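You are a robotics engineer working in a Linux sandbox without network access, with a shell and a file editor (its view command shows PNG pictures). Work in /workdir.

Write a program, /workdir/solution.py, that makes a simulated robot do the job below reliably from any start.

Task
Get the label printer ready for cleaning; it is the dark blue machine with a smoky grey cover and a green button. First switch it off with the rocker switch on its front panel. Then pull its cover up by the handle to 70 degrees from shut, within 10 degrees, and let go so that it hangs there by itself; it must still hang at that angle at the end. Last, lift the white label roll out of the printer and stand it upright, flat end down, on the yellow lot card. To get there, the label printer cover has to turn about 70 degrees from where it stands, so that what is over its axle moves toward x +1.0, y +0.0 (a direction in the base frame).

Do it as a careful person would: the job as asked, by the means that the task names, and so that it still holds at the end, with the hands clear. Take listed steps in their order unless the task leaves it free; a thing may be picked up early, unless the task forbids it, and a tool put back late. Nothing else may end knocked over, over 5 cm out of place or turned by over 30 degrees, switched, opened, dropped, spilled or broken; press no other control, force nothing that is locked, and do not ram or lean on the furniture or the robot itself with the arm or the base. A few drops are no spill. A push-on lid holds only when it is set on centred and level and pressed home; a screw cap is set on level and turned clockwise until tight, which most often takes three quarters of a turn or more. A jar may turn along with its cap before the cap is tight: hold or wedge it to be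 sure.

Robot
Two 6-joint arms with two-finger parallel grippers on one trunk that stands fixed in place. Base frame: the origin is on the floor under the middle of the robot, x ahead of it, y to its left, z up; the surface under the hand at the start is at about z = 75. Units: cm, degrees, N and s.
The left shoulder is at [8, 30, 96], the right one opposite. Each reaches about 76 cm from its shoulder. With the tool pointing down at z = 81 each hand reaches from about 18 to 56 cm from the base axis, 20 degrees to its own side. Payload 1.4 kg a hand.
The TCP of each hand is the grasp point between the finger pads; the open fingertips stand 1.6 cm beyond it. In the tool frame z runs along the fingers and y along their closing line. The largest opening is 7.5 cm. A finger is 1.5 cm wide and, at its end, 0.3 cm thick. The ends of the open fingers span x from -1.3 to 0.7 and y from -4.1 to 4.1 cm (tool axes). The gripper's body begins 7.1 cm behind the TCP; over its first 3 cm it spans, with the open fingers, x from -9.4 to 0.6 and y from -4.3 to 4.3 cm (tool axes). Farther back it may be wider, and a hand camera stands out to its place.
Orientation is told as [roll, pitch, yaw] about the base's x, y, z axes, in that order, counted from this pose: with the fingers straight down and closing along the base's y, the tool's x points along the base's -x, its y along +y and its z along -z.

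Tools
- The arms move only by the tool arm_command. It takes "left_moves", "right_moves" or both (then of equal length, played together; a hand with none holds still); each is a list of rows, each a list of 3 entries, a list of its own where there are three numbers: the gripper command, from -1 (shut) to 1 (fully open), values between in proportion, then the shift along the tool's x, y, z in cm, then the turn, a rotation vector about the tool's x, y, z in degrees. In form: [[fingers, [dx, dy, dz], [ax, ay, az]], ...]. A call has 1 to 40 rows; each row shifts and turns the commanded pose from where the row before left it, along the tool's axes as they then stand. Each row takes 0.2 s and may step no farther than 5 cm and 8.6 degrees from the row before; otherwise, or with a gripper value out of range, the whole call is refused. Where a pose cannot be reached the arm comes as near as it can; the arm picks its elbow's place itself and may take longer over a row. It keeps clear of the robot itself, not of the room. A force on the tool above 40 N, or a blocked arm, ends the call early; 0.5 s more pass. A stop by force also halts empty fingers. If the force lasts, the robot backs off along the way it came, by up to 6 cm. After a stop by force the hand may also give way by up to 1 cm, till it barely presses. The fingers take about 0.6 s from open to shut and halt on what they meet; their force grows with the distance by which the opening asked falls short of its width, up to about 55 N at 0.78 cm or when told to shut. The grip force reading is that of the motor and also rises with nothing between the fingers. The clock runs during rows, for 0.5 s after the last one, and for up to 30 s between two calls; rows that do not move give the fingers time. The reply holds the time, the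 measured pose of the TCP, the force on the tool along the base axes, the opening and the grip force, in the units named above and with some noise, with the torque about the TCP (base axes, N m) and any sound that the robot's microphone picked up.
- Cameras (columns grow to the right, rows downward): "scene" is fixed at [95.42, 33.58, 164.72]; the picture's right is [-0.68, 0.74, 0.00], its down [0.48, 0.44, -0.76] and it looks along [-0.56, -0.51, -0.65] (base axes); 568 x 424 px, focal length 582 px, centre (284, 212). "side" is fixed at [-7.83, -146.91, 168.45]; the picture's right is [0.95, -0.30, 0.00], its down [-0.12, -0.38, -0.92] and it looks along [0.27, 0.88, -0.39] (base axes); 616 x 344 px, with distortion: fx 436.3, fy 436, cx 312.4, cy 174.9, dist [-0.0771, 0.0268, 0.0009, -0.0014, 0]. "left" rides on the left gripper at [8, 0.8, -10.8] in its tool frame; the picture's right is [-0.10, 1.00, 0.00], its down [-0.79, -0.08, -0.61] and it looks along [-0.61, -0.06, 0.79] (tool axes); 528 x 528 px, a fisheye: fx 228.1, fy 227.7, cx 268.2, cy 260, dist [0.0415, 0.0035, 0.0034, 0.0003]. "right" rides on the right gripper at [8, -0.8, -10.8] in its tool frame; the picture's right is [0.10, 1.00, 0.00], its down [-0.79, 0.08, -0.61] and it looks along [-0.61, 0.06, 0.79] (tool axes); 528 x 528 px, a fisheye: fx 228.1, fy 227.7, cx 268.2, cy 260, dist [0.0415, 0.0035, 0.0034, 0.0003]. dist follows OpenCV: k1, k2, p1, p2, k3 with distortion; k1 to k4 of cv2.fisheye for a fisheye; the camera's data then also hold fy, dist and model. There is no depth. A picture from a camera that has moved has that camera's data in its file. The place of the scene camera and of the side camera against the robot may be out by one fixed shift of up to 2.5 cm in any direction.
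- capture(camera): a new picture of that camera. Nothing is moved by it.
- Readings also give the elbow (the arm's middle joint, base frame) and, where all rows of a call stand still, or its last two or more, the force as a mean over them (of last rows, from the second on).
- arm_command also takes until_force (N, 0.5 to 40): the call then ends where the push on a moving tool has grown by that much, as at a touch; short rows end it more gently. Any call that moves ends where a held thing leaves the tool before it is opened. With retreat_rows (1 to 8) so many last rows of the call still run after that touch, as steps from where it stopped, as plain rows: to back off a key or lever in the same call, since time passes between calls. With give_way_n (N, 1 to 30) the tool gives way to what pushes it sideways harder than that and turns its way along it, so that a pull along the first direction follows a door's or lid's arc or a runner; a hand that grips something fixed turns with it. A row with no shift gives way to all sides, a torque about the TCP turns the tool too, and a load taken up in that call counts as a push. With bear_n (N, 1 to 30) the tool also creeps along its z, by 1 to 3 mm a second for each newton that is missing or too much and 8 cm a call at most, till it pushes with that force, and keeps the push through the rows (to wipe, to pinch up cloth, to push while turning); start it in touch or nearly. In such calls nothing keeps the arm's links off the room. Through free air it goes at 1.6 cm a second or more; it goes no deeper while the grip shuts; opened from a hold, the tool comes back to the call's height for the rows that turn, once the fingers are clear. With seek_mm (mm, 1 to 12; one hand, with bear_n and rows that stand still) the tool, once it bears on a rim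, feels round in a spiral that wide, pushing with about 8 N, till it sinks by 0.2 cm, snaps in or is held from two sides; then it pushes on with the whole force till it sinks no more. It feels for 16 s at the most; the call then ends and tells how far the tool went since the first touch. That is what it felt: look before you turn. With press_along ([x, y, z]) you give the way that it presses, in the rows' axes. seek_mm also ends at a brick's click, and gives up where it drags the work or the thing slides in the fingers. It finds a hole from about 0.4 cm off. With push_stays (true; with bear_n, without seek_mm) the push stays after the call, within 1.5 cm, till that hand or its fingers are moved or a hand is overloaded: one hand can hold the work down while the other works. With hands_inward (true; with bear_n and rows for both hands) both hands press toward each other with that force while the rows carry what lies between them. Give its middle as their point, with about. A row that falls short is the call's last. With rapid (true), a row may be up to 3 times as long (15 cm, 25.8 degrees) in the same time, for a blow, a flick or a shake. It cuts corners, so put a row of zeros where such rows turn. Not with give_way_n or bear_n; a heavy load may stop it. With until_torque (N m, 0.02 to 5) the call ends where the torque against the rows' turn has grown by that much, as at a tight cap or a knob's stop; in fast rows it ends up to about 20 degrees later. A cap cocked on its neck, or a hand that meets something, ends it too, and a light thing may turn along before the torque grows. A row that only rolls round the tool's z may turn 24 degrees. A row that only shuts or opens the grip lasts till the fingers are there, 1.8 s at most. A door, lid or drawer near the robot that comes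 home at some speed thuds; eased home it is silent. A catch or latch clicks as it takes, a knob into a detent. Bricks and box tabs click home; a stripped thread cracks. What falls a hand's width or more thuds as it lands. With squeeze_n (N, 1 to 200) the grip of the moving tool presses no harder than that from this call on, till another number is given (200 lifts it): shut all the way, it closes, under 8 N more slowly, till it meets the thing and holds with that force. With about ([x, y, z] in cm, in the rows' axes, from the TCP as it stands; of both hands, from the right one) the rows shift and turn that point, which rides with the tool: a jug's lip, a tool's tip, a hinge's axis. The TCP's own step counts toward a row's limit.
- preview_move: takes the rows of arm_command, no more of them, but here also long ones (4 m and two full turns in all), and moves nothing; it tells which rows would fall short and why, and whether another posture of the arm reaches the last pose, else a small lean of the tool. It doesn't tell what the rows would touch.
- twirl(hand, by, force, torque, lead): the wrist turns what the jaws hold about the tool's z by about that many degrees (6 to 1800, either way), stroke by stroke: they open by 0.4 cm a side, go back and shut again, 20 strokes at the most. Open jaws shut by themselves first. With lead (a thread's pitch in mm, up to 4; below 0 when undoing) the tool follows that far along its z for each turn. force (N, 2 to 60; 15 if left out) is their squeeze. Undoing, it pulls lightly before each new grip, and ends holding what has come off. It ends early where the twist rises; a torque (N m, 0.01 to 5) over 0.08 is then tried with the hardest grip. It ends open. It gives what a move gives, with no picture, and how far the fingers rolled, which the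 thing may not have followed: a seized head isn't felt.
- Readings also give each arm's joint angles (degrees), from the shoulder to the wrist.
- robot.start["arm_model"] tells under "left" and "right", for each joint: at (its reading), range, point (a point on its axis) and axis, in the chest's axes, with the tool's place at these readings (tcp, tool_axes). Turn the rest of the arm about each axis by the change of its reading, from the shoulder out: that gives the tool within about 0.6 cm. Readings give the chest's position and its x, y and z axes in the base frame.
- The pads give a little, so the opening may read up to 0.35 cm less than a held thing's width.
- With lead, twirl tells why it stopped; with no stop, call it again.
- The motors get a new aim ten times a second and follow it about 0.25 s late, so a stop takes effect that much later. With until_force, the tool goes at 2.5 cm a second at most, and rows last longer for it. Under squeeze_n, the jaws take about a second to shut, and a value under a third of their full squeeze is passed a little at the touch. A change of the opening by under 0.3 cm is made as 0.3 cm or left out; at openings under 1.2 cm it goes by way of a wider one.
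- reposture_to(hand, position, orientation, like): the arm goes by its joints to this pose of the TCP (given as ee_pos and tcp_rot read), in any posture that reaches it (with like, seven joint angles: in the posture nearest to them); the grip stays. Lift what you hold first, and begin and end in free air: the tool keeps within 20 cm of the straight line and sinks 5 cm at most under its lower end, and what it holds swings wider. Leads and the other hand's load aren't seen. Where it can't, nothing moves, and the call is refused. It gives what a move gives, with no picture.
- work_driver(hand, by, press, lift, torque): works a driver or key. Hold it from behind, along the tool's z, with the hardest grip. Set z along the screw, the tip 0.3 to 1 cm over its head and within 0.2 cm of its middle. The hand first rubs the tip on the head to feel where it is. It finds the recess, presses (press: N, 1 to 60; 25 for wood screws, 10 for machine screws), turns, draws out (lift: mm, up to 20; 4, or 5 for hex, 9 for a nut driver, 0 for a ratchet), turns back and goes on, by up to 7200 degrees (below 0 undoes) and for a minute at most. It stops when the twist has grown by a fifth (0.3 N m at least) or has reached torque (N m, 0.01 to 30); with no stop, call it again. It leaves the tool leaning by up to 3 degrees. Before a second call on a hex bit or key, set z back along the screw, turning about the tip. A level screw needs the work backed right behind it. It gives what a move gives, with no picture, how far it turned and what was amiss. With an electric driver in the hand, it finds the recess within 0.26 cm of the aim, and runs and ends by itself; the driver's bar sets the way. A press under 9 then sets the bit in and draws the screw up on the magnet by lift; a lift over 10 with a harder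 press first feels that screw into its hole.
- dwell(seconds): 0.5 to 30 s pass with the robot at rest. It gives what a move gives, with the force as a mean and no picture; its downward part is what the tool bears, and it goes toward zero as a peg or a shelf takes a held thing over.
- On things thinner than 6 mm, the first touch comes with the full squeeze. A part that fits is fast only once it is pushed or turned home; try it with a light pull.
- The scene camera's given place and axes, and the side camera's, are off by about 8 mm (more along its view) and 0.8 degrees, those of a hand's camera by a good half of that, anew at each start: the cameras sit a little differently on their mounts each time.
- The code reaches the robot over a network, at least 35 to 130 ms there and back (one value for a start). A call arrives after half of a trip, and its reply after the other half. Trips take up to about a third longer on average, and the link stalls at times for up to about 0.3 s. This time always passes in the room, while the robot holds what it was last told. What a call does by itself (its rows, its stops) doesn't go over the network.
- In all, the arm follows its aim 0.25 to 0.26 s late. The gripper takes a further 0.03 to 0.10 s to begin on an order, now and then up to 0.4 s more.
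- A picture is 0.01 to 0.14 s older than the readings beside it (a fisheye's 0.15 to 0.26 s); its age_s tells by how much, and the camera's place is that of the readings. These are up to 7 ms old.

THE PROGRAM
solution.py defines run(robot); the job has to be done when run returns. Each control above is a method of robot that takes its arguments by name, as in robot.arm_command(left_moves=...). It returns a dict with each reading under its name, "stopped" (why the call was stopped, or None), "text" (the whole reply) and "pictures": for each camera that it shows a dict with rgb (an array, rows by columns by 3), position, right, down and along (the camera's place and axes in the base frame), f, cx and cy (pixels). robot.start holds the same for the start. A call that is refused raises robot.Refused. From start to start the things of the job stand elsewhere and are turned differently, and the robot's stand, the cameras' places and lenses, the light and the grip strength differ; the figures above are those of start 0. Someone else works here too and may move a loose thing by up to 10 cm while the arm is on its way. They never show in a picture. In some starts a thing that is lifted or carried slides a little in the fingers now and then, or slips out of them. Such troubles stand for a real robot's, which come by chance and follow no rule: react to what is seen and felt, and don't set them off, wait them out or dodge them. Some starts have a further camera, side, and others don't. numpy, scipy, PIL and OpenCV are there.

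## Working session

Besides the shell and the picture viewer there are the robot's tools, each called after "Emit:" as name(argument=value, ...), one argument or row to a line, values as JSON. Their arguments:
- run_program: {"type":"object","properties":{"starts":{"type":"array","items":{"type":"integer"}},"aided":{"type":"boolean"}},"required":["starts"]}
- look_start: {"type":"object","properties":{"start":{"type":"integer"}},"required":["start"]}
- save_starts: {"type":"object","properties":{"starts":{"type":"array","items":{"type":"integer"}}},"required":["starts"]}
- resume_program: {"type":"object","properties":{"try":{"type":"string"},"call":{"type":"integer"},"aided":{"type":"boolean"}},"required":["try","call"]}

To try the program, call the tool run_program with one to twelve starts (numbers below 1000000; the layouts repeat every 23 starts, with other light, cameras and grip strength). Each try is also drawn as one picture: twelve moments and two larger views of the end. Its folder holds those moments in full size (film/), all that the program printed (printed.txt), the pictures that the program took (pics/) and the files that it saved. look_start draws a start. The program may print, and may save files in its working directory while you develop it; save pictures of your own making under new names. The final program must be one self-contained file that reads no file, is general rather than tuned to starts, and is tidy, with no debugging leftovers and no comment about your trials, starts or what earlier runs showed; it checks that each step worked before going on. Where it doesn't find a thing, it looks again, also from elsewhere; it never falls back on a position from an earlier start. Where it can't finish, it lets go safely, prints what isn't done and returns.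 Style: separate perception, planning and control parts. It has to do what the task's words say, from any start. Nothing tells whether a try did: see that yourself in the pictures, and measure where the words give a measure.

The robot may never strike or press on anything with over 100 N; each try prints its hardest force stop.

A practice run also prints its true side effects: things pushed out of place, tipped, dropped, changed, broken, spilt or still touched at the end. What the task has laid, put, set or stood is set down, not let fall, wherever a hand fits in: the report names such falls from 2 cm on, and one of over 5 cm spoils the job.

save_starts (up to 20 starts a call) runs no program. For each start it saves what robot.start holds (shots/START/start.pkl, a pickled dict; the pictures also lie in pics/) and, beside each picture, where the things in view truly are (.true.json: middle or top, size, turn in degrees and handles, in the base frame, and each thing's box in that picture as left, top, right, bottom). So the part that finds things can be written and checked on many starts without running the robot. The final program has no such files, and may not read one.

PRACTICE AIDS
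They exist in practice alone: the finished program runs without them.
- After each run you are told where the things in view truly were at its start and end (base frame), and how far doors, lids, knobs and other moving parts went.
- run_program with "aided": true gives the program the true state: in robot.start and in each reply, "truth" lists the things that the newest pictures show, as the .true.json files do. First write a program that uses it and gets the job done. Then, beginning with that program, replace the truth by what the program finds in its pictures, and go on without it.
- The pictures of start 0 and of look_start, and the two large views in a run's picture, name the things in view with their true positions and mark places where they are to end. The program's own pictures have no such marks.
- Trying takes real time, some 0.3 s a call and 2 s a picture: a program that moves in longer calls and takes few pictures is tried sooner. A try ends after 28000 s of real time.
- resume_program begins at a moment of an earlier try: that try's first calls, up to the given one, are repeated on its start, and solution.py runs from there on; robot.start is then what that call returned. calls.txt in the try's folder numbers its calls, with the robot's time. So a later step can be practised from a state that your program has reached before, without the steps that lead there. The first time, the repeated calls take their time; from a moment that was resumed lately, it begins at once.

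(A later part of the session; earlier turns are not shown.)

```bash
cd /workdir; cat fin/2_perc.py
```

```text
# ==================================================================================================
# Perception
# ==================================================================================================

class Picture:
    """A hand camera's fisheye picture, with the camera's pose as the motors report it."""

    def __init__(self, data):
        self.rgb = np.asarray(data["rgb"], np.float32)
        self.reported = Pose.from_axes(data["position"], [data["right"], data["down"], data["along"]])
        self.focal = np.array([data["f"], data.get("fy", data["f"])], float)
        self.centre = np.array([data["cx"], data["cy"]], float)
        self.dist = np.array(data["dist"], float)

    def _stretch(self, angle):
        square, k = angle * angle, self.dist
        return 1 + square * (k[0] + square * (k[1] + square * (k[2] + square * k[3])))

    def project(self, camera, points):
        local = camera.inward(points)
        radius = np.hypot(local[..., 0], local[..., 1]) + 1e-9
        angle = np.arctan2(radius, local[..., 2])
        return local[..., :2] * (angle * self._stretch(angle) / radius)[..., None] * self.focal + self.centre

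    def ray(self, camera, pixel):
        flat = (np.asarray(pixel, float) - self.centre) / self.focal
        angle = radius = np.linalg.norm(flat) + 1e-9
        for _ in range(6):
            angle = radius / self._stretch(angle)
        return camera.R @ np.append(flat * np.sin(angle) / radius, np.cos(angle))


def sample(layer, pixels):
    """Values of a picture's layer at a 2-D array of pixel places."""
    pixels = np.asarray(pixels, np.float32)
    return cv2.remap(layer, pixels[..., 0], pixels[..., 1], cv2.INTER_LINEAR)


def colour_layers(rgb):
    """Brightness, greenness and blueness on a log scale, so that light and colour cast only add constants."""
    red, green, blue = np.moveaxis(np.log(np.asarray(rgb, np.float32) + 12), -1, 0)
    return np.stack([(red + green + blue) / 3, 2 * green - red - blue, 1.5 * (blue - red)], -1)


class View:
    """A picture, the camera's pose for it, and a layer that is 1 where nothing hides the room."""

    def __init__(self, picture, camera, clear):
        self.picture, self.camera, self.clear = picture, camera, clear

    @classmethod
    def past_gripper(cls, picture, mount, opening):
        """The view in the tool's frame, without the gripper and the corners outside the lens's circle."""
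        clear = np.zeros(picture.rgb.shape[:2], np.float32)
        cv2.circle(clear, (clear.shape[1] // 2, clear.shape[0] // 2), int(0.482 * min(clear.shape)), 1, -1)
        body = np.vstack([box_corners((-9.4, -0.4), (-4.6, 4.6), (-6.3, -10)), box_corners((-1,), (-4, 4), (-22,))])
        return cls(picture, mount, clear).without(body, *on_both_fingers(FINGER, opening))

    def without(self, *hulls):
        """The view less what lies behind these convex bodies."""
        clear = self.clear.copy()
        for hull in hulls:
            outline = cv2.convexHull(self.pixels(hull).round().astype(np.int32))
            cv2.fillConvexPoly(clear, outline, 0)
            cv2.polylines(clear, [outline], True, 0, 9)
        return View(self.picture, self.camera, clear)

    def seen_from(self, camera):
        return View(self.picture, camera, self.clear)

    def pixels(self, points):
        return self.picture.project(self.camera, points)

    def colours(self, grid):
        return sample(self.picture.rgb, self.pixels(grid))

    def shows(self, grid):
        return sample(self.clear, self.pixels(grid)) > 0.99


def level_grid(xs, ys, height, step):
    return np.stack(np.meshgrid(np.arange(*xs, step), np.arange(*ys, step), [height], indexing="ij"), -1)[:, :, 0]


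def best_match(image, pattern, weight):
    """The highest correlation of a pattern in an image, and its (column, row)."""
    scores = cv2.matchTemplate(image, pattern.astype(np.float32), cv2.TM_CCOEFF_NORMED, mask=weight.astype(np.float32))
    return cv2.minMaxLoc(np.nan_to_num(scores, nan=0.0, posinf=0.0, neginf=0.0))[1::2]


# ---- Fitting a model's edges to a picture

class Edges:
    """Points on colour edges, each with the way the edge runs, the way across it and the colour step across."""

    def __init__(self):
        self.rows = []

    def point(self, place, along, across, before, after):
        self.rows.append((place, along, across, after - before))

    def line(self, start, end, across, before, after, spacing=0.5):
        start, end = np.asarray(start, float), np.asarray(end, float)
        count = max(2, round(np.linalg.norm(end - start) / spacing))
        for part in (np.arange(count) + 0.5) / count:
            self.point(start + part * (end - start), unit(end - start), across, before, after)

    def patch(self, patch, inside, outside, sides="lrtb", out=0.0):
        """The left, right, top and bottom sides of a part of the panel."""
        ((right, left), (low, high)), trim = patch, 0.25
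        for side, start, end, across in (("l", (left, low + trim), (left, high - trim), Y),
                                         ("r", (right, low + trim), (right, high - trim), -Y),
                                         ("t", (right + trim, high), (left - trim, high), SLOPE),
                                         ("b", (right + trim, low), (left - trim, low), -SLOPE)):
            if side in sides:
                self.line(on_panel(*start, out), on_panel(*end, out), across, inside, outside)

    def trace(self, view, reach):
        """Look `reach` pixels across each edge for its step: (points, pixels, normals, visible, found)."""
        points, along, across, steps = (np.array(column) for column in zip(*self.rows))
        pixels = view.pixels(points)
        tangents = unit(view.pixels(points + 0.05 * along) - pixels)
        normals = tangents[:, ::-1] * (1, -1)
        normals *= np.sign(np.sum((view.pixels(points + 0.05 * across) - pixels) * normals, -1))[:, None]
        offsets = np.arange(-reach - 1, reach + 1.01, 0.5)
        lines = pixels[:, None] + offsets[:, None] * normals[:, None]
        colours = sum(sample(view.picture.rgb, lines + side * tangents[:, None]) for side in (-1, 0, 1)) / 3
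        change = colours[:, 4:] - colours[:, :-4]
        strength = np.einsum("nkc,nc->nk", change, unit(steps))
        alike = (strength > 0.6 * np.linalg.norm(change, axis=-1))[:, 1:-1]
        peaks = (strength[:, 1:-1] >= strength[:, 2:]) & (strength[:, 1:-1] > strength[:, :-2]) & alike
        merit = peaks * np.minimum(strength[:, 1:-1] / np.linalg.norm(steps, axis=-1)[:, None], 0.7)
        rows, index = np.arange(len(points)), np.argmax(merit * np.exp(-0.7 * (offsets[3:-3] / reach) ** 2), axis=1)
        before, peak, after = (strength[rows, index + k] for k in range(3))
        offset = offsets[3:-3][index] + 0.25 * (after - before) / np.maximum(2 * peak - before - after, 1e-6)
        visible = view.shows(points[None])[0]
        found = visible & (merit[rows, index] > 0.1)
        return points, pixels + np.where(found, offset, 0.0)[:, None] * normals, normals, visible, found


def fit_camera(view, prior, points, pixels, normals, blur, sway=5.0, pivot=None):
    """The view with its camera moved so that the points fall on the lines through the pixels.

    The camera is kept near the prior: within about `sway` degrees, turned about the pivot or else on the spot."""
    pivot = prior.p if pivot is None else pivot

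    def misfit(change):
        camera = view.camera.nudged(change)
        gaps = np.sum((view.picture.project(camera, points) - pixels) * normals, -1)
        shift, swing = camera.inward(pivot) - prior.inward(pivot), turn_vector(camera.R @ prior.R.T)
        return np.concatenate([gaps / blur, shift / 1.5, swing / sway])

    return view.seen_from(view.camera.nudged(least_squares(misfit, np.zeros(6), loss="cauchy", max_nfev=20).x))


def fit_edges(view, prior, edges, reaches, least_share, least_count, **options):
    """The camera's exact pose against a model, or None if too few of the model's edge points are there."""
    for reach in reaches:
        points, pixels, normals, visible, found = edges.trace(view, reach)
        view = fit_camera(view, prior, points[found], pixels[found], normals[found], reach / 5, **options)
    good = np.sum(found & (np.abs(np.sum((view.pixels(points) - pixels) * normals, -1)) < 1.0))
    return view.camera if good >= max(least_count, least_share * visible.sum()) else None


def fit_level_thing(view, guess, edges_for, least_share, least_count):
    """The pose of a thing that stands level near a guess, or None."""
    prior = guess.inverse() @ view.camera
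    camera = fit_edges(view.seen_from(prior), prior, edges_for(prior.p), (8, 5, 3, 2.5), least_share, least_count,
                       sway=0.3, pivot=NONE)
    return None if camera is None else view.camera @ camera.inverse()


# ---- The gripper

def find_fingertip(picture, pixel):
    """Pixel place of a dark fingertip against a light ground, near `pixel`, or None."""
    (left, top), zoom = pixel.astype(int) - 26, 4
    window = cv2.GaussianBlur(picture.rgb[..., :2].mean(-1), (0, 0), 0.6)[top:top + 66, left:left + 52]
    window = cv2.resize(window, None, fx=zoom, fy=zoom, interpolation=cv2.INTER_CUBIC)
    dark, light = np.percentile(window, (6, 75))
    mask = cv2.morphologyEx((window < (dark + light) / 2).astype(np.uint8), cv2.MORPH_OPEN, np.ones((9, 9), np.uint8))
    labels = cv2.connectedComponents(mask)[1]
    if light < 1.5 * dark or not labels[-1].any():
        return None
    rows, columns = np.nonzero(labels == np.bincount(labels[-1][labels[-1] > 0]).argmax())
    near_end, farther = (np.sum(rows == rows.min() + zoom * depth) / zoom for depth in (2, 12))
    if rows.min() == 0 or near_end > 9 or not 6 < farther < 20:
        return None
    end = np.array([columns[rows < rows.min() + 2 * zoom].mean(), rows.min()])
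    return (end + 0.5) / zoom - 0.5 + (left, top)


def measure_mount(picture, mount, opening):
    """The camera's true pose on the hand, from where it sees the fingertips, or None."""
    points = on_both_fingers(FINGERTIP, opening)
    tips = [find_fingertip(picture, pixel) for pixel in picture.project(mount, points)]
    if any(tip is None for tip in tips):
        return None

    def misfit(change):
        gaps = (picture.project(mount.nudged(change), points) - tips).ravel()
        return np.concatenate([gaps / 0.3, change[:3] / 0.35, change[3:] / 0.4])

    return mount.nudged(least_squares(misfit, np.zeros(6)).x)


# ---- The printer

def printer_edges(eye, shut):
    """The printer's edges that show from the place `eye`, with the cover shut or raised."""
    edges = Edges()
    edges.patch(SWITCH_LABEL, WHITE, GREY)
    edges.patch(BUTTON_LABEL, WHITE, GREY, "lrb")
    edges.patch(DISPLAY, BLACK, GREY, out=DISPLAY_OUT)
    edges.patch(PLATE, GREY, BLUE, "t")
    if eye[0] < FOOT[0] - 1:
        edges.patch(PLATE, GREY, BLUE, "b")
        edges.line(FOOT - 10 * Y, FOOT + 10 * Y, -X - Z, BLUE, WOOD, 1.0)
    if eye[0] < 1:
        for side in (Y, -Y):
            edges.line(HEAD + 4.5 * side, HEAD + 10 * side, X + Z, BLUE, 0.5 * GREY)
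    if shut:
        bar = HINGE + HANDLE
        for side in np.outer((1, -1), unit(np.cross(bar - eye, Y))):
            edges.line(bar + BAR_RADIUS * side - 2.5 * Y, bar + BAR_RADIUS * side + 2.5 * Y, side, 0.5 * GREY, STEEL)
    elif eye[2] - RIM_HEIGHT > 0.17 * (BAY_BACK - eye[0]):
        for x, across, before, after in ((RIM_FRONT, X, 0.7 * GREY, BLUE), (BAY_FRONT, X, BLUE, 0.5 * BLUE),
                                         (BAY_BACK, -X, BLUE, 0.7 * BLUE)):
            edges.line((x, -9.5, RIM_HEIGHT), (x, 9.5, RIM_HEIGHT), across, before, after, 0.7)
        for y in (BAY_SIDE, -BAY_SIDE):
            edges.line((11, y, RIM_HEIGHT), (27.2, y, RIM_HEIGHT), -np.sign(y) * Y, BLUE, 0.6 * BLUE, 0.7)
    return edges


def match_panel(view):
    """The view with its camera roughly corrected by the panel's pattern of colours, and how alike that is."""
    step, play = 1 / 3, 15
    wide_left, wide_up = np.meshgrid(step * np.arange(-33 - play, 34 + play), step * np.arange(-16 - play, 19 + play))
    left, up = wide_left[play:-play, play:-play], wide_up[play:-play, play:-play]

    def within(patch, trim=0.0):
        (right_end, left_end), (low, high) = patch
        return (left > right_end + trim) & (left < left_end - trim) & (up > low + trim) & (up < high - trim)

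    pattern = np.tile(BLUE, left.shape + (1,))
    for patch, colour in ((PLATE, GREY), (SWITCH_LABEL, WHITE), (SWITCH, GREY), (BUTTON_LABEL, 0.8 * WHITE),
                          (DISPLAY, 2 * BLACK), (BUTTON, GREEN)):
        pattern[within(patch)] = colour
    pattern = cv2.GaussianBlur(colour_layers(pattern), (0, 0), 0.8)
    layers = colour_layers(cv2.GaussianBlur(view.picture.rgb, (0, 0), 0.8))
    likeness, matched = -1.0, None
    for scale in (0.86, 0.93, 1.0, 1.07, 1.15):
        for tilt in np.radians(np.arange(-9, 10, 3)):
            cos, sin = scale * np.cos(tilt), scale * np.sin(tilt)
            pixels = view.pixels(on_panel(cos * wide_left - sin * wide_up, sin * wide_left + cos * wide_up))
            score, (column, row) = best_match(sample(layers, pixels), pattern, ~within(DISPLAY, 0.3))
            if score > likeness:
                likeness, matched = score, pixels[row:row + left.shape[0]:8, column:column + left.shape[1]:11]
    points, pixels = on_panel(left[::8, ::11], up[::8, ::11]).reshape(-1, 3), matched.reshape(-1, 2)
    normals = np.repeat(np.eye(2), len(points), axis=0)
    return fit_camera(view, view.camera, np.tile(points, (2, 1)), np.tile(pixels, (2, 1)), normals, 8.0), likeness


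def locate_camera(view, shut):
    """The camera's true pose in the printer's frame, found near where the view has it, or None."""
    def fit(start):
        return fit_edges(start, view.camera, printer_edges(start.camera.p, shut), (14, 9, 6, 4, 2.5), 0.82, 110)

    camera = fit(view)
    if camera is None:
        rough, likeness = match_panel(view)
        camera = fit(rough) if likeness > 0.4 else None
    return camera


def find_printer(view):
    """The printer's pose in the base frame, tried behind each green spot of the view, or None."""
    greenness = colour_layers(cv2.GaussianBlur(view.picture.rgb, (0, 0), 1.0))[..., 1] * view.clear
    spots = cv2.GaussianBlur(greenness, (0, 0), 3) - cv2.GaussianBlur(greenness, (0, 0), 10)
    rows, columns = np.nonzero((spots == cv2.dilate(spots, np.ones((25, 25), np.uint8))) & (spots > 0.15))
    order = np.argsort(-spots[rows, columns])[:6]
    button = on_panel(*np.mean(BUTTON, axis=1), BUTTON_OUT)
    for yaw in (0, 25, -25):
        for pixel in zip(columns[order], rows[order]):
            ray = view.picture.ray(view.camera, pixel)
            if ray[2] > -0.2:
                continue
            spot = view.camera.p + ray * (TABLE_IN_BASE - TABLE + button[2] - view.camera.p[2]) / ray[2]
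            guess = Pose(spot - turn(Z * yaw) @ button, turn(Z * yaw))
            camera = locate_camera(view.seen_from(guess.inverse() @ view.camera), shut=True)
            if camera is not None:
                return view.camera @ camera.inverse()
    return None


def display_is_lit(view):
    (right, left), (low, high) = DISPLAY
    grid = on_panel(*np.meshgrid(np.arange(right + 0.4, left - 0.4, 0.1), np.arange(low + 0.4, high - 0.4, 0.1)),
                    DISPLAY_OUT)
    colours = view.colours(grid)
    return np.mean(colours[..., 1] - colours[..., 0] > 20) > 0.2


def measure_cover(view):
    """The raised cover's angle, from the size and place of its dark handle, or None."""
    step, play = 0.1, 15
    inner = np.s_[play:-play, play:-play]
    left, out = np.meshgrid(step * np.arange(-50 - play, 51 + play), step * np.arange(-18 - play, 13 + play))
    past_bend = np.maximum(np.stack([np.abs(left) - HANDLE_SPAN, out]) + HANDLE_BEND, 0)
    off_bar = np.abs(np.linalg.norm(past_bend, axis=0) - HANDLE_BEND)[inner]
    pattern, weight = np.clip((off_bar - 0.3) / 0.3, 0, 1), (off_bar < 0.9) | (out[inner] > -1)
    shut_grid = HANDLE + np.multiply.outer(left, Y) + np.multiply.outer(out, turn(Y * HANDLE_RISE) @ -X)
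    brightness = colour_layers(view.picture.rgb)[..., 0]
    best_score, best_angle = 0.72, None
    for angle in np.arange(10.0, 101.0):
        grid = cover_frame(angle).outward(shut_grid)
        score = best_match(sample(brightness, view.pixels(grid)), pattern, weight)[0]
        if score > best_score:
            best_score, best_angle = score, angle if view.shows(grid[inner]).mean() > 0.8 else None
    return best_angle


# ---- The roll and the card

def roll_edges(eye):
    edges, ground = Edges(), np.array([125.0, 125.0, 95.0])
    for angle in range(0, 360, 9):
        out, along = turn(Z * angle).T[:2]
        edges.point(CORE_RADIUS * out, along, out, BROWN, WHITE)
        faces_eye = (eye - ROLL_RADIUS * out) @ out > 0
        edges.point(ROLL_RADIUS * out, along, out, WHITE, 0.6 * WHITE + 0.4 * ground if faces_eye else ground)
    spread = np.degrees(np.arccos(min(1.0, ROLL_RADIUS / np.hypot(*eye[:2]))))
    if spread > 50:
        for side in (1, -1):
            out = turn(Z * (bearing(eye) + side * spread))[:, 0]
            edges.line(ROLL_RADIUS * out - 0.3 * Z, ROLL_RADIUS * out - 3.5 * Z, out, WHITE, ground, 0.4)
    return edges


def find_roll(view, xs, ys, floor):
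    """Middle of the top face of a roll that stands on `floor` within these bounds, or None."""
    step, wider = 0.2, np.array([-5.0, 5.0])
    grid = level_grid(xs + wider, ys + wider, floor + ROLL_HEIGHT, step)
    whiteness, visible = np.log(view.colours(grid).min(-1) + 12), view.shows(grid).astype(np.float32)
    across, along = np.meshgrid(*2 * [step * np.arange(-23, 24)])
    radius, sector = np.hypot(across, along), np.floor(np.arctan2(along, across) / np.pi * 3) % 6

    def mean(part):
        kernel = (part / part.sum()).astype(np.float32)
        share = cv2.filter2D(visible, -1, kernel, borderType=cv2.BORDER_CONSTANT)
        return np.ma.masked_array(cv2.filter2D(whiteness * visible, -1, kernel) / np.maximum(share, 0.01), share < 0.4)

    ring = np.ma.stack([mean((radius > 2.4) & (radius < 3.2) & (sector == k)) for k in range(6)])
    contrast = (ring.min(0) - mean(radius < 1.6)).filled(0.0) * (ring.count(0) >= 4)
    for _ in range(3):
        best = np.unravel_index(contrast.argmax(), contrast.shape)
        if contrast[best] < 0.25:
            break
        roll = fit_level_thing(view, Pose(grid[best]), roll_edges, 0.55, 36)
        if roll is not None and abs(roll.p[2] - grid[best][2]) < 1.5:
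            return roll.p
        contrast[np.linalg.norm(grid - grid[best], axis=-1) < 3] = 0
    return None


def card_edges(_eye):
    edges = Edges()
    for across, along in ((X, Y), (-X, Y), (Y, X), (-Y, X)):
        middle, half = across * np.append(CARD_SIZE, 0) / 2, along * (np.append(CARD_SIZE, 0) / 2 - 0.3)
        edges.line(middle - half, middle + half, across, YELLOW, WOOD, 0.3)
    return edges


def find_card(view, xs, ys):
    """The pose of the yellow card on the table within these bounds, or None."""
    step, wider = 0.25, np.array([-7.0, 7.0])
    grid = level_grid(xs + wider, ys + wider, TABLE, step)
    colours, visible = np.log(view.colours(grid) + 12), view.shows(grid)
    if visible.mean() < 0.05:
        return None
    yellowness = colours[..., :2].min(-1) - colours[..., 2]
    votes = (np.sign(yellowness - np.percentile(yellowness[visible], 70) - 0.2) * visible).astype(np.float32)
    offsets = level_grid((-7.5, 7.51), (-7.5, 7.51), 0.0, step)
    best_share, guess = 0.12, None
    for yaw in range(-90, 90, 5):
        inside = np.all(np.abs(offsets @ turn(Z * yaw))[..., :2] < CARD_SIZE / 2, axis=-1)
        shares = cv2.filter2D(votes, -1, (inside / inside.sum()).astype(np.float32), borderType=cv2.BORDER_CONSTANT)
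        if shares.max() > best_share:
            best_share, guess = shares.max(), Pose(grid[shares > shares.max() - 0.005][0], turn(Z * yaw))
    card = guess and fit_level_thing(view, guess, card_edges, 0.65, 35)
    return card if card and abs(card.p[2] - TABLE) < 2.5 else None


# ---- The arm's true pose

class Calibration:
    """Links the motors' readings to the hand's true pose in the printer's frame.

    The unknowns are six joint offsets and the printer's place and turn. Until the printer
    has been seen they are all zero, so that poses are those of the base frame."""

    def __init__(self, kinematics):
        self.kinematics = kinematics
        self.values = np.zeros(10)
        self.sightings = []

    @staticmethod
    def _printer(values):
        return Pose(values[6:9], turn(Z * values[9]))

    @property
    def printer(self):
        return self._printer(self.values)

    def place_printer(self, pose):
        self.values[6:] = *pose.p, bearing(pose.R[:, 0])

    def true_pose(self, reading, joints, values=None):
        values = self.values if values is None else values
        return self._printer(values).inverse() @ self.kinematics.bent(reading, joints, values[:6])

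    def command_for(self, pose, joints, force=NONE):
        """The pose to command, and the joints there, for the hand to stand at `pose` and push with `force`."""
        pose, offsets = self.printer @ pose, self.values[:6]
        joints = self.kinematics.solve(pose, joints + offsets)[0]
        bend = self.kinematics.bend_for(joints, self.printer.R @ force)
        told = np.clip(joints - offsets + bend, *self.kinematics.limits.T)
        return self.kinematics.bent(pose, joints, told - joints), told

    def heading_to(self, place):
        """The bearing of a place from the shoulder, which is where the arm reaches farthest."""
        return bearing(place - self.printer.inward(self.kinematics.points[0]))

    def reaches(self, pose, spare):
        """Whether the arm reaches `pose` with `spare` cm left over."""
        farther = self.printer @ pose.shifted(spare * turn(Z * self.heading_to(pose.p))[:, 0])
        joints = self.kinematics.solve(farther, self.kinematics.home)[0]
        reading = self.kinematics.bent(farther, joints, -self.values[:6])
        return self.kinematics.solve(reading, joints - self.values[:6])[1] < 0.05

    def learn(self, reading, joints, seen):
        """Take in a true pose that the camera has measured; the newest one counts most."""
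        self.sightings = self.sightings[-19:] + [(reading, joints, seen)]
        spreads = [0.4] * (len(self.sightings) - 1) + [0.04]

        def misfit(values):
            rows = [values[:6] / 3.0, [values[9] / 20.0]]
            for (*readings, measured), spread in zip(self.sightings, spreads):
                pose = self.true_pose(*readings, values)
                rows += [(pose.p - measured.p) / spread, turn_vector(pose.R @ measured.R.T) / (3 * spread)]
            return np.concatenate(rows)

        self.values = least_squares(misfit, self.values, max_nfev=15).x
```

```bash
cd /workdir; cat fin/3_plan.py; cat dbg.py; cat lg.sh
```

```text
# ==================================================================================================
# Planning
# ==================================================================================================

# Places to look from. The first two lists are in the base frame, the others in the printer's.
FINGER_VIEWS = [Pose((27, -42, 90), attitude(105)), Pose((30, -36, 92), attitude(112)),
                Pose((30, -24, 94), attitude(115, 20))]
SEARCH_VIEWS = [Pose((40, -12, 106), attitude(65)), Pose((36, -18, 104), attitude(60)),
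                Pose((38, -35, 106), attitude(65, -10)), Pose((38, 5, 106), attitude(65, 25))]
FRONT_VIEW = Pose((-6, 0, 26), attitude(38))
BAY_VIEWS = [Pose((4, 0, 22), attitude(53)), Pose((-2, 0, 24), attitude(56)), Pose((6, 3, 22), attitude(52, 10, 50))]
TABLE_VIEWS = [Pose((-12, 0, 18), attitude(88, 10)), Pose((-13, 10, 18), attitude(90, 35)),
               Pose((-11, -12, 20), attitude(92, 10))]

# Where the roll's middle and the card's may be: ranges in x and y.
BAY_AREA = (BAY_FRONT + ROLL_RADIUS, BAY_BACK - ROLL_RADIUS), (ROLL_RADIUS - BAY_SIDE, BAY_SIDE - ROLL_RADIUS)
TABLE_AREA = (-32, -5), (-18, 24)

PINCH_OPENING, PINCH_OFFSET, PINCH_CHORD = 4.2, 2.5, 2.9
EASY_X = 15.3  # here the roll is best within reach and still free of the bay's front wall

# Lower and upper corners of the boxes that the hand has to stay out of.
PRINTER_BOXES = np.array([((6.8, -11, TABLE), (BAY_FRONT, 11, RIM_HEIGHT + 0.2)),
                          ((BAY_FRONT, BAY_SIDE, TABLE), (29.5, 11, RIM_HEIGHT)),
                          ((BAY_FRONT, -11, TABLE), (29.5, -BAY_SIDE, RIM_HEIGHT)),
                          ((BAY_BACK, -11, TABLE), (29.5, 11, RIM_HEIGHT)),
                          ((3.2, -3, 6.0), (7, 3, 7.4)),
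                          ((-3, -11, TABLE), (29.5, 11, BAY_FLOOR))])
COVER_BOX = np.array([((-20.5, -11.3, 0), (0, 11.3, 4))])


def switch_pose(up, out):
    """The shut fingers' tip in line with the switch, `up` the panel from its pivot and `out` from the panel."""
    axes = attitude(50)
    return Pose(on_panel(np.mean(SWITCH[0]), up, out) - axes @ (FINGERTIP * (1, 0, 1)), axes)


def handle_pose(angle):
    """The hand round the handle's bar with the cover at `angle`."""
    axes = attitude(20 - 17 * angle / COVER_GOAL, 0, 90)
    return Pose(cover_frame(angle).outward(HANDLE), axes).backed(0.1)


def handle_angle(hand):
    """The cover's angle while the hand holds its bar."""
    return bearing((hand.p - HINGE)[[0, 2]] * (-1, 1)) - bearing(HANDLE[[0, 2]] * (-1, 1))


def opening_way(angle):
    return cover_frame(angle).R @ unit(np.cross(Y, HANDLE))


def pinch_pose(roll, dip, heading, side):
    """One finger in the roll's core and one outside its left (side 1) or right (side -1) wall.

    The slanting finger goes in until it takes up a chord of PINCH_CHORD across the core."""
    axes, end = attitude(dip, heading), FINGER_WIDTH * np.sin(np.radians(dip))
    depth = (PINCH_CHORD - end) * np.tan(np.radians(dip))
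    corner = roll + turn(Z * heading) @ (PINCH_CHORD / 2 - end, side * PINCH_OFFSET, -depth)
    return Pose(corner - axes @ FINGER[0], axes)


def hook_pose(roll, dip, heading, twist):
    """The shut fingers' tip dipped into the roll's core."""
    axes = attitude(dip, heading, twist)
    return Pose(roll + turn(Z * heading) @ (0.8, 0, -0.8) - axes @ (0.3, 0, 1.6), axes)


def steepest_dip(calibration, pose_at, highest, lowest=15.0):
    """The steepest dip up to `highest` at which the arm reaches pose_at(dip)."""
    if calibration.reaches(pose_at(highest), 0.6):
        return highest
    while highest - lowest > 1:
        dip = (lowest + highest) / 2
        lowest, highest = (dip, highest) if calibration.reaches(pose_at(dip), 0.6) else (lowest, dip)
    return lowest


def clearance(hand, opening, mount, cover):
    """The least distance of fingers, gripper, wrist and camera from the printer and its cover."""
    fingers = on_both_fingers(np.linspace(FINGER[0::2], FINGER[1::2], 8), opening).reshape(-1, 3)
    body = box_corners(np.linspace(-9.4, 0.6, 8), (-4.3, 0, 4.3), (-7.1, -8.6, -10.1))
    wrist = box_corners((-7.9, -0.9), (0,), (-12, -16, -20))
    camera = mount.outward(box_corners((-1.6, 0, 1.6), (-1.25, 1.25), (-1.6, 0.7)))
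    points = hand.outward(np.vstack([fingers, body, wrist, camera]))

    def distance(places, boxes):
        beyond = np.maximum(boxes[:, 0] - places[:, None], places[:, None] - boxes[:, 1])
        return np.min(np.linalg.norm(np.maximum(beyond, 0), axis=-1) + np.minimum(beyond.max(-1), 0))

    return min(distance(points, PRINTER_BOXES), distance(cover_frame(cover).inward(points), COVER_BOX))


def plan_pinch(calibration, mount, cover, roll):
    """(dip, heading, side) of the best pinch for a roll in the bay, or None if there is too little room."""
    least_room, least_dip = (1.3, 41) if roll[0] > EASY_X else (0.7, 37)
    best_merit, best = 0.0, None
    for heading in calibration.heading_to(roll) + np.arange(-24, 9, 8):
        for side in (1, -1):
            dip = steepest_dip(calibration, lambda d: pinch_pose(roll, d, heading, side), 54)
            room = clearance(pinch_pose(roll, dip, heading, side), PINCH_OPENING, mount, cover)
            merit = min(room, 2.2) + 0.08 * dip
            if room > least_room and dip > least_dip and merit > best_merit:
                best_merit, best = merit, (dip, heading, side)
    return best


def plan_drag(calibration, mount, cover, roll):
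    """Poses of the hand that hook into the roll's core and draw it to where it can be pinched."""
    heading = calibration.heading_to(roll)
    goal = np.array([EASY_X - 0.5, np.clip(roll[1] - 2, -3, 0), roll[2]])

    def way(twist):
        places = np.linspace(roll, goal, 6)
        dips = [steepest_dip(calibration, lambda d: hook_pose(place, d, heading, twist), 55) for place in places]
        return [hook_pose(place, dip, heading, twist) for place, dip in zip(places, dips)]

    return max(way(90), way(-90), key=lambda poses: min(clearance(pose, 0, mount, cover) for pose in poses))


def plan_lift(calibration, roll, held):
    """Poses of the hand that raise the roll out of the bay; `held` is its pose in the hand."""
    hand = Pose(roll) @ held.inverse()
    top = np.array([max(EASY_X, roll[0] - 2.5), 0.75 * roll[1], RIM_HEIGHT + ROLL_HEIGHT + 3.5])
    across = unit(np.cross(Z, hand.R[:, 2]))

    def raised(lean):
        return Pose(top, turn(across * lean)) @ held.inverse()

    high = raised(steepest_dip(calibration, raised, 0, -20))
    return [hand.toward(high, 0.4), high]


def standing_pose(place, held, heading):
    """The hand's pose, aimed along `heading`, for the roll that it holds to stand upright on `place`."""
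    hand = held.inverse()
    return Pose(place + ROLL_HEIGHT * Z, turn(Z * (heading - bearing(hand.R[:, 2])))) @ hand


def is_on_card(roll, card):
    return np.all(np.abs(card.inward(roll)[:2]) < (1.3, 2.7))


import pickle, time
np.set_printoptions(precision=2,suppress=True,linewidth=250)
LOG=open('log.txt','w'); SHOTS=[]
def log(*a): print(*a,file=LOG,flush=True)
def _fmt(x):
    if isinstance(x,Pose): return 'P%s/%s'%(x.p,turn_vector(x.R).round())
    if isinstance(x,(tuple,list)): return '('+' '.join(_fmt(i) for i in x)+')'
    if isinstance(x,(View,Picture,Calibration)) or callable(x): return '.'
    return '%.2f'%x if isinstance(x,float) else str(x)
_send0=Arm._send
def _send1(s,*a,**k):
    ok=_send0(s,*a,**k); L=s.reply; P=s.pose
    log('t',L['clock'],'at',P.p,'dip %.0f h %.0f'%(np.degrees(-np.arcsin(P.R[2,2])),bearing(P.R[:,2])),'lag',(s.reading.p-s.told.p).round(1),'F',np.round(L['right_wrist_force']).astype(int),'w',L['right_gripper_width'],L['stopped'] or '',[l for l in L['text'].split('\n') if not l.startswith(('left_','right_','chest','clock','right joints'))] or '')
    return ok
Arm._send=_send1
def _look(s):
    r=s.robot.capture(camera='right'); pic=Picture(r['pictures']['right']); c=s.pose@s.mount; truth=r.get('truth') or []
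    e=dict(data=r['pictures']['right'],camera=(c.p,c.R),mount=(s.mount.p,s.mount.R),w=s.opening,truth=truth,values=s.calibration.values,sightings=[((v[0].p,v[0].R),v[1],(v[2].p,v[2].R)) for v in s.calibration.sightings],reply={k:v for k,v in s.reply.items() if k!='pictures'})
    pickle.dump(e,open('shot%03d.pkl'%len(SHOTS),'wb')); SHOTS.append(0)
    for t in truth:
        if t['name']=='label printer cover': s.P0=np.array(t['pivot'])-HINGE
    P=getattr(s,'P0',NONE)
    log('  shot',len(SHOTS)-1,*['%s %s'%(t['name'][-6:],t['now']) if 'now' in t else '%s %s %s'%(t['name'][-4:],np.array(t['centre'])-P+(2.75*Z if 'roll' in t['name'] else 0),t.get('tilt')) for t in truth if t['name'] in('label printer cover','label printer power switch','started label roll','lot card')])
    return View.past_gripper(pic,s.mount,s.opening).seen_from(c)
Arm.look=_look
def _wrap(f,name,show=True):
    def g(*a,**k):
        if not show: log('==',name,*[_fmt(x) for x in a[1:]])
        r=f(*a,**k)
        if show: log('    ',name,'->',_fmt(r))
        return r
    return g
for _n in ('find_printer','display_is_lit','measure_cover','find_roll','find_card','plan_pinch','measure_mount'): globals()[_n]=_wrap(globals()[_n],_n)
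for _n in ('switch_off','push_switch','raise_cover','take_handle','swing_cover','leave_handle','move_roll','search_roll','drag','pinch','hover','set_down','release_roll','fetch_from_table','let_go'): setattr(Job,_n,_wrap(getattr(Job,_n),_n,False))
_loc=locate_camera
def locate_camera(v,shut):
    c=_loc(v,shut); log('     locate',c and '%s %s'%(c.p-v.camera.p,turn_vector(c.R@v.camera.R.T).round(1))); return c
# usage: lg.sh rundir [from-pattern]  -> condensed log
d=/workdir/runs/$1; cat $d/printed.txt | tail -8; sed -n "/${2:-.}/,/${3:-zzzz}/p" $d/log.txt | cut -c1-${W:-170}
```

```bash
cd /workdir; cat fin/4_ctl.py
```

```text
# ==================================================================================================
# Control
# ==================================================================================================

class Trouble(Exception):
    """A step cannot be finished."""


class Arm:
    """The right arm and its camera. Poses are true ones, in the printer's frame once that is known."""

    def __init__(self, robot):
        self.robot, self.reply = robot, robot.start
        self.kinematics = Kinematics(robot.start, "right")
        self.calibration = Calibration(self.kinematics)
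        self.mount = self.reading.inverse() @ Picture(robot.start["pictures"]["right"]).reported
        self.told, self.told_opening = self.reading, FULL_OPENING
        self.lead = NONE  # how far the command has to lie beyond a goal, for the joints' friction

    @property
    def reading(self):
        axes = Rotation.from_euler("xyz", self.reply["right_tcp_rot"], degrees=True).as_matrix() @ TOOL_DOWN
        return Pose(self.reply["right_ee_pos"], axes)

    @property
    def joints(self):
        return np.array(self.reply["right_joint angles"], float)[self.kinematics.used]

    @property
    def pose(self):
        return self.calibration.true_pose(self.reading, self.joints)

    @property
    def opening(self):
        return self.reply["right_gripper_width"]

    @property
    def clicked(self):
        return "click" in self.reply["text"]

    def _commands(self, way, force=NONE):
        commands, joints = [], self.joints
        for pose in way:
            command, joints = self.calibration.command_for(pose, joints, force)
            commands.append(command)
        return commands

    def _rows(self, commands, pace, turn_pace):
        rows, pose, fingers = [], self.told, 2 * self.told_opening / FULL_OPENING - 1
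        for command in commands:
            shift, swing = command.p - pose.p, turn_vector(pose.R.T @ command.R)
            count = int(max(np.linalg.norm(shift) / pace, np.linalg.norm(swing) / turn_pace)) + 1
            for _ in range(count):
                rows.append([fingers, (pose.R.T @ shift / count).tolist(), (swing / count).tolist()])
                pose = Pose(pose.p + shift / count, pose.R @ turn(swing / count))
        return rows

    def _send(self, commands, pace, rest=1, **options):
        """Go through commanded poses at `pace` cm a row; False if the arm was stopped or fell short."""
        rows = self._rows(commands + commands[-1:] * rest, pace, min(7.0, 4 * pace))
        for first in range(0, len(rows), 40):
            self.reply = self.robot.arm_command(right_moves=rows[first:first + 40], **options)
            if self.reply["stopped"] or "out of reach" in self.reply["text"]:
                self.told, self.lead = self.reading, NONE
                return False
        self.told = commands[-1]
        return True

    def can_go(self, *way):
        """Whether these poses are in reach and clear of the robot's own body."""
        rows = self._rows(self._commands(way), 400, 180)
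        return "fall short" not in self.robot.preview_move(right_moves=rows)["text"]

    def move(self, *way, opening=None, pace=3.0):
        """Go through the poses in free air; False if the arm was stopped or fell short."""
        if opening is not None:
            self.told_opening = opening
        arrived = self._send(self._commands(way), pace)
        self.lead = self._capped(way[-1].p - self.pose.p) if arrived else NONE
        return arrived

    def push(self, pose, force):
        """Aim for a pose nearby and push beyond it with `force`; False if the arm was stopped."""
        self.lead = NONE
        return self._send(self._commands([pose], force), 1.2)

    def step(self, pose):
        """One short, slow move with the lead as it stands."""
        return self._send(self._commands([pose.shifted(self.lead)]), 0.6)

    def creep(self, pose, stride=1.0, tries=3):
        """Go straight to a pose in short steps, learning the lead on the way; returns the distance left."""
        start = self.pose
        count = int(np.linalg.norm(pose.p - start.p) / stride) + 1
        for k in range(1, count + tries + 1):
            goal = start.toward(pose, min(1.0, k / count))
            if not self.step(goal):
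                break
            miss = goal.p - self.pose.p
            if k >= count and np.linalg.norm(miss) < 0.2:
                break
            self.lead = self._capped(self.lead + 0.6 * miss)
        return np.linalg.norm(pose.p - self.pose.p)

    @staticmethod
    def _capped(lead):
        return lead / max(1.0, np.linalg.norm(lead) / 1.8)

    def sink(self, depth):
        """Go down by at most `depth`, until something bears the hand, and take the pressure off again."""
        start, heights = self.pose, []
        for drop in np.arange(0.4, depth, 0.4):
            moved = self.step(start.shifted(-drop * Z))
            heights.append(self.pose.p[2])
            if not moved or len(heights) > 3 and heights[-4] - heights[-1] < 0.45:
                break
        self.step(start.shifted((self.pose.p[2] - start.p[2] - 0.2) * Z))

    def grip(self, opening, squeeze=200):
        self.told_opening = opening
        self._send([self.told], 1.0, rest=4, squeeze_n=squeeze)

    def look(self):
        picture = Picture(self.robot.capture(camera="right")["pictures"]["right"])
        return View.past_gripper(picture, self.mount, self.opening).seen_from(self.pose @ self.mount)

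    def learn(self, camera):
        self.calibration.learn(self.reading, self.joints, camera @ self.mount.inverse())


class Job:
    """The steps of the job, each checked by the camera, and what is known about the things so far."""

    def __init__(self, robot):
        self.arm = Arm(robot)
        self.cover = 0.0  # the cover's angle
        self.card = None  # the card's pose where it was last seen
        self.held = None  # the roll's pose in the hand while it is held

    def go(self, *way, **options):
        if not self.arm.move(*way, **options) and np.linalg.norm(self.arm.pose.p - way[-1].p) > 3:
            raise Trouble("the arm did not get where it had to go")

    def look(self):
        """A new view and whether the printer showed in it; if so, the hand's pose is corrected by it."""
        view = self.arm.look()
        if self.held is not None:
            view = view.without((self.arm.pose @ self.held).outward(roll_hull(0.3)))
        camera = locate_camera(view, shut=self.cover < 3)
        if camera is None:
            return view, False
        self.arm.learn(camera)
        return view.seen_from(camera), True

    def look_at_printer(self, pose, **options):
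        """Go to a pose and get a view that shows the printer, from there or from farther back."""
        for distance in (0, 3, 6):
            self.go(pose.backed(distance), **options)
            view, located = self.look()
            if located:
                return view
        raise Trouble("the printer was lost from sight")

    # ---- Getting its bearings

    def find_bearings(self):
        arm = self.arm
        above = Pose(arm.pose.p + (-4, 0, 9), attitude(90))
        self.go(above, opening=3.5)
        for pose in FINGER_VIEWS:
            self.go(pose)
            mount = measure_mount(arm.look().picture, arm.mount, arm.opening)
            if mount is not None:
                arm.mount = mount
                break
        self.go(above)
        for pose in SEARCH_VIEWS:
            self.go(pose)
            view = arm.look()
            printer = find_printer(view)
            if printer is not None:
                arm.calibration.place_printer(printer)
                arm.learn(printer.inverse() @ view.camera)
                return
        raise Trouble("the printer was not found")

    # ---- The switch

    def switch_off(self):
        pushes = 0
        while display_is_lit(self.look_at_printer(switch_pose(3, 5), opening=0)):
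            if pushes == 4:
                raise Trouble("the display stays lit")
            self.push_switch(out=1.1 - 0.15 * pushes)
            pushes += 1

    def push_switch(self, out):
        """Set the fingertip behind the lever and push it down the panel, harder and harder, until it clicks."""
        arm = self.arm
        self.go(switch_pose(2.8, out + 0.4), pace=1.0)
        self.look()
        arm.creep(switch_pose(2.0, out), tries=2)
        arm.creep(switch_pose(1.0, out), tries=0)
        for force in range(2, 33, 2):
            up = (arm.pose.p - switch_pose(0, 0).p) @ SLOPE
            inward = 0.1 if up > 0.5 else 0.3
            if up < -1.3 or not arm.push(switch_pose(min(0.8, up - 0.2), out), force * unit(-SLOPE - inward * FACING)):
                break
            if arm.clicked and force > 2:
                break
        arm.move(switch_pose(0.5, 1.3), pace=1.5)
        self.go(switch_pose(1.5, 3))

    # ---- The cover

    def raise_cover(self):
        """Bring the cover to its angle, unless it is seen to hang there."""
        for _ in range(4):
            if self.cover > 0 and abs(self.check_cover() - COVER_GOAL) < 5:
                return
            self.go(Pose((-4, 0, 20 + self.cover / 7), attitude(30)), opening=3)
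            if self.take_handle():
                self.swing_cover()
            self.leave_handle()
        raise Trouble("the cover does not stay at its angle")

    def check_cover(self):
        """Measure the cover's angle; where its handle shows from nowhere, it is taken to be shut."""
        for pose in (FRONT_VIEW, Pose((1, 0, 29), attitude(20, 0, 90)), FRONT_VIEW.shifted((-2, -8, -3))):
            self.go(pose, opening=FULL_OPENING)
            angle = measure_cover(self.look()[0])
            if angle is not None:
                break
        self.cover = angle or 0.0
        return self.cover

    def take_handle(self):
        grasp = handle_pose(self.cover)
        for distance in (7, 3.5):
            self.go(grasp.backed(distance))
            self.look()
        self.arm.creep(grasp, stride=1.2, tries=1)
        self.arm.grip(0, squeeze=25)
        return self.holds_handle()

    def holds_handle(self):
        return 0.4 < self.arm.opening < 1.6

    def swing_cover(self):
        """Follow the handle's arc, adding force for as long as the cover lags behind."""
        arm, force = self.arm, 0.0
        sense = np.sign(COVER_GOAL - self.cover)
        for _ in range(60):
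            aim = self.cover + np.clip(COVER_GOAL + sense - self.cover, -3, 3)
            moved = arm.push(handle_pose(aim), force * opening_way(aim))
            self.cover = max(0.0, handle_angle(arm.pose))
            force += 0.5 * (aim - self.cover)
            if not (moved and self.holds_handle()) or abs(force) > 36 or sense * (COVER_GOAL - self.cover) < 0.7:
                break
        arm.push(arm.pose, NONE)

    def leave_handle(self):
        self.arm.grip(3)
        self.go(self.arm.pose.backed(8), pace=1.5)
        self.go(Pose(self.arm.pose.p * (0, 0, 1) + (0, 0, 1), attitude(15, 0, 90)))

    # ---- The roll

    def move_roll(self):
        self.search_table(self.sees_card, "the lot card was not found")
        roll = None
        for _ in range(8):
            if roll is None:
                roll = self.search_roll()
            if roll[0] > BAY_FRONT:
                self.fetch_from_bay(roll)
            elif is_on_card(roll, self.card):
                return
            else:
                self.fetch_from_table(roll)
            roll = self.set_down() if self.held is not None else None
        raise Trouble("the roll does not get onto the card")

    def sees_card(self, view):
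        card = find_card(view, *TABLE_AREA)
        self.card = card or self.card
        return card

    def sees_roll_on_table(self, view):
        """The roll's place if it stands on the table and the card is seen too."""
        roll = find_roll(view, *TABLE_AREA, TABLE)
        return roll if roll is not None and self.sees_card(view.without(roll + roll_hull(0.1))) else None

    def search_table(self, sees, complaint):
        for pose in TABLE_VIEWS:
            self.go(pose, opening=FULL_OPENING)
            found = sees(self.look()[0])
            if found is not None:
                return found
        raise Trouble(complaint)

    def search_roll(self):
        for pose in BAY_VIEWS:
            self.go(pose, opening=FULL_OPENING)
            roll = find_roll(self.look()[0], *BAY_AREA, BAY_FLOOR)
            if roll is not None:
                return roll
        return self.search_table(self.sees_roll_on_table, "the roll is not seen standing in the bay or on the table")

    def look_again(self, roll):
        """The roll's place from close by, or None if it is no longer about where it was."""
        around = np.array([-1.0, 1.0])
        seen = find_roll(self.look()[0], roll[0] + around, roll[1] + around, roll[2] - ROLL_HEIGHT)
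        return seen if seen is not None and np.linalg.norm(seen - roll) < 1.8 else None

    def fetch_from_bay(self, roll):
        """Lift the roll out, or else draw it nearer if the hand cannot yet pinch it."""
        arm = self.arm
        pinch = plan_pinch(arm.calibration, arm.mount, self.cover, roll)
        if pinch is None:
            self.drag(roll)
        elif self.pinch(roll, *pinch):
            roll = arm.pose.outward(self.held.p)
            if self.carry(*plan_lift(arm.calibration, roll, self.held), pace=1.0):
                self.carry(standing_pose(np.array([1.0, 0.0, RIM_HEIGHT + 4]), self.held, 15), pace=2.0)

    def fetch_from_table(self, roll):
        held = pinch_pose(NONE, 52, 0, -1).inverse()
        if self.pinch(roll, 52, self.free_heading(roll - ROLL_HEIGHT * Z, held), -1):
            self.carry(self.arm.pose.shifted(9 * Z), pace=1.0)

    def drag(self, roll):
        arm = self.arm
        way = plan_drag(arm.calibration, arm.mount, self.cover, roll)
        self.go(Pose((8, 0, 21), way[0].R), way[0].backed(6).shifted(Z), opening=0)
        seen = self.look_again(roll)
        if seen is not None:
            arm.creep(way[0].shifted(seen - roll).backed(2).shifted(0.5 * Z), stride=1.5)
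            arm.creep(way[0].shifted(seen - roll), tries=1)
            for pose in way[1:]:
                arm.creep(pose, stride=1.2, tries=0)
        self.go(arm.pose.shifted(3 * Z), Pose((7, 0, 21), arm.pose.R), pace=1.5)

    def pinch(self, roll, dip, heading, side):
        """Pinch the roll's wall; where that fails, the hand is drawn back open."""
        arm = self.arm
        ready = pinch_pose(roll, dip, heading, side).backed(6).shifted(Z)
        self.go(ready.shifted(4 * Z), ready, opening=PINCH_OPENING)
        roll = self.look_again(roll)
        if roll is not None:
            grasp = pinch_pose(roll, dip, heading, side)
            arm.creep(grasp.backed(2.5).shifted(0.3 * Z), stride=1.5)
            if arm.creep(grasp, stride=0.9, tries=1) < 1.0:
                arm.grip(0, squeeze=35)
                if 1.5 < arm.opening < 3.0:
                    self.held = grasp.inverse() @ Pose(roll + 0.1 * side * grasp.R[:, 1])
                    return True
                arm.grip(PINCH_OPENING)
        self.go(ready, ready.shifted(4 * Z), pace=1.5)
        return False

    def carry(self, *way, **options):
        """Move with the roll; False if it has left the fingers."""
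        arrived = self.arm.move(*way, **options)
        if not arrived:
            self.arm.grip(0, squeeze=35)
        if self.arm.opening < 1.0:
            self.held = None
            self.go(self.arm.pose.shifted(3 * Z - 2 * X), opening=PINCH_OPENING, pace=1.5)
        elif not arrived and np.linalg.norm(self.arm.pose.p - way[-1].p) > 2:
            raise Trouble("the arm was stopped while it carried the roll")
        return self.held is not None

    def free_heading(self, place, held):
        """The straightest heading at which the hand can work at a place on the table, well clear of the robot."""
        for heading in range(40, 121, 8):
            low = standing_pose(place - 2.5 * X - Z, held, heading)
            if self.arm.can_go(low.shifted(11 * Z), low):
                return heading
        raise Trouble("the place on the table is out of reach")

    def hover(self, height):
        """Hold the roll over the card and look at that again; True if it lies right below."""
        place = self.card.p
        pose = standing_pose(place + height * Z, self.held, self.free_heading(place, self.held))
        return self.carry(pose, pace=2.0) and self.sees_card(self.look()[0]) and \
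            np.linalg.norm(self.card.p - place) < 2.5

    def set_down(self):
        """Stand the held roll on the card; returns where it is then seen, or None."""
        arm = self.arm
        for height in (9, 9, 14, 9):
            if self.held is None or self.hover(height) and height < 10:
                break
        if self.held is None:
            return None
        standing = standing_pose(self.card.p, self.held, bearing(arm.pose.R[:, 2]))
        if not self.carry(standing.shifted(4 * Z), pace=1.0):
            return None
        arm.creep(standing.shifted(1.8 * Z))
        self.release_roll(4.5)
        return self.sees_roll_on_table(self.look()[0])

    def release_roll(self, depth):
        """Lower the roll until it stands, open the fingers and raise them out of it."""
        arm = self.arm
        arm.sink(depth)
        arm.grip(PINCH_OPENING)
        self.held, start = None, arm.pose
        arm.step(start.backed(1).shifted(2.5 * Z))
        self.go(start.backed(2).shifted(10 * Z), pace=2.0)

    # ---- The end

    def let_go(self):
        """Put down or release whatever the hand holds, and draw it back."""
        arm = self.arm
        if self.held is not None:
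            self.release_roll(arm.pose.p[2] - TABLE)
        else:
            arm.push(arm.pose, NONE)
            arm.grip(max(3.0, arm.opening))
            arm.move(arm.pose.backed(5), pace=1.0)


def run(robot):
    job = Job(robot)
    steps = [("finding the printer", job.find_bearings),
             ("switching the printer off", job.switch_off),
             ("raising the cover", job.raise_cover),
             ("standing the roll on the lot card", job.move_roll),
             ("making sure that the cover still hangs at its angle", job.raise_cover)]
    for number, (_, step) in enumerate(steps):
        try:
            step()
        except (Trouble, robot.Refused) as trouble:
            print("Stopped:", trouble)
            print("Not done:", "; ".join(name for name, _ in steps[number:]))
            try:
                job.let_go()
            except (Trouble, robot.Refused) as more:
                print("The hand could not be drawn back:", more)
            return
    print("The printer is off, its cover hangs at %.0f degrees and the roll stands on the lot card." % job.cover)
```

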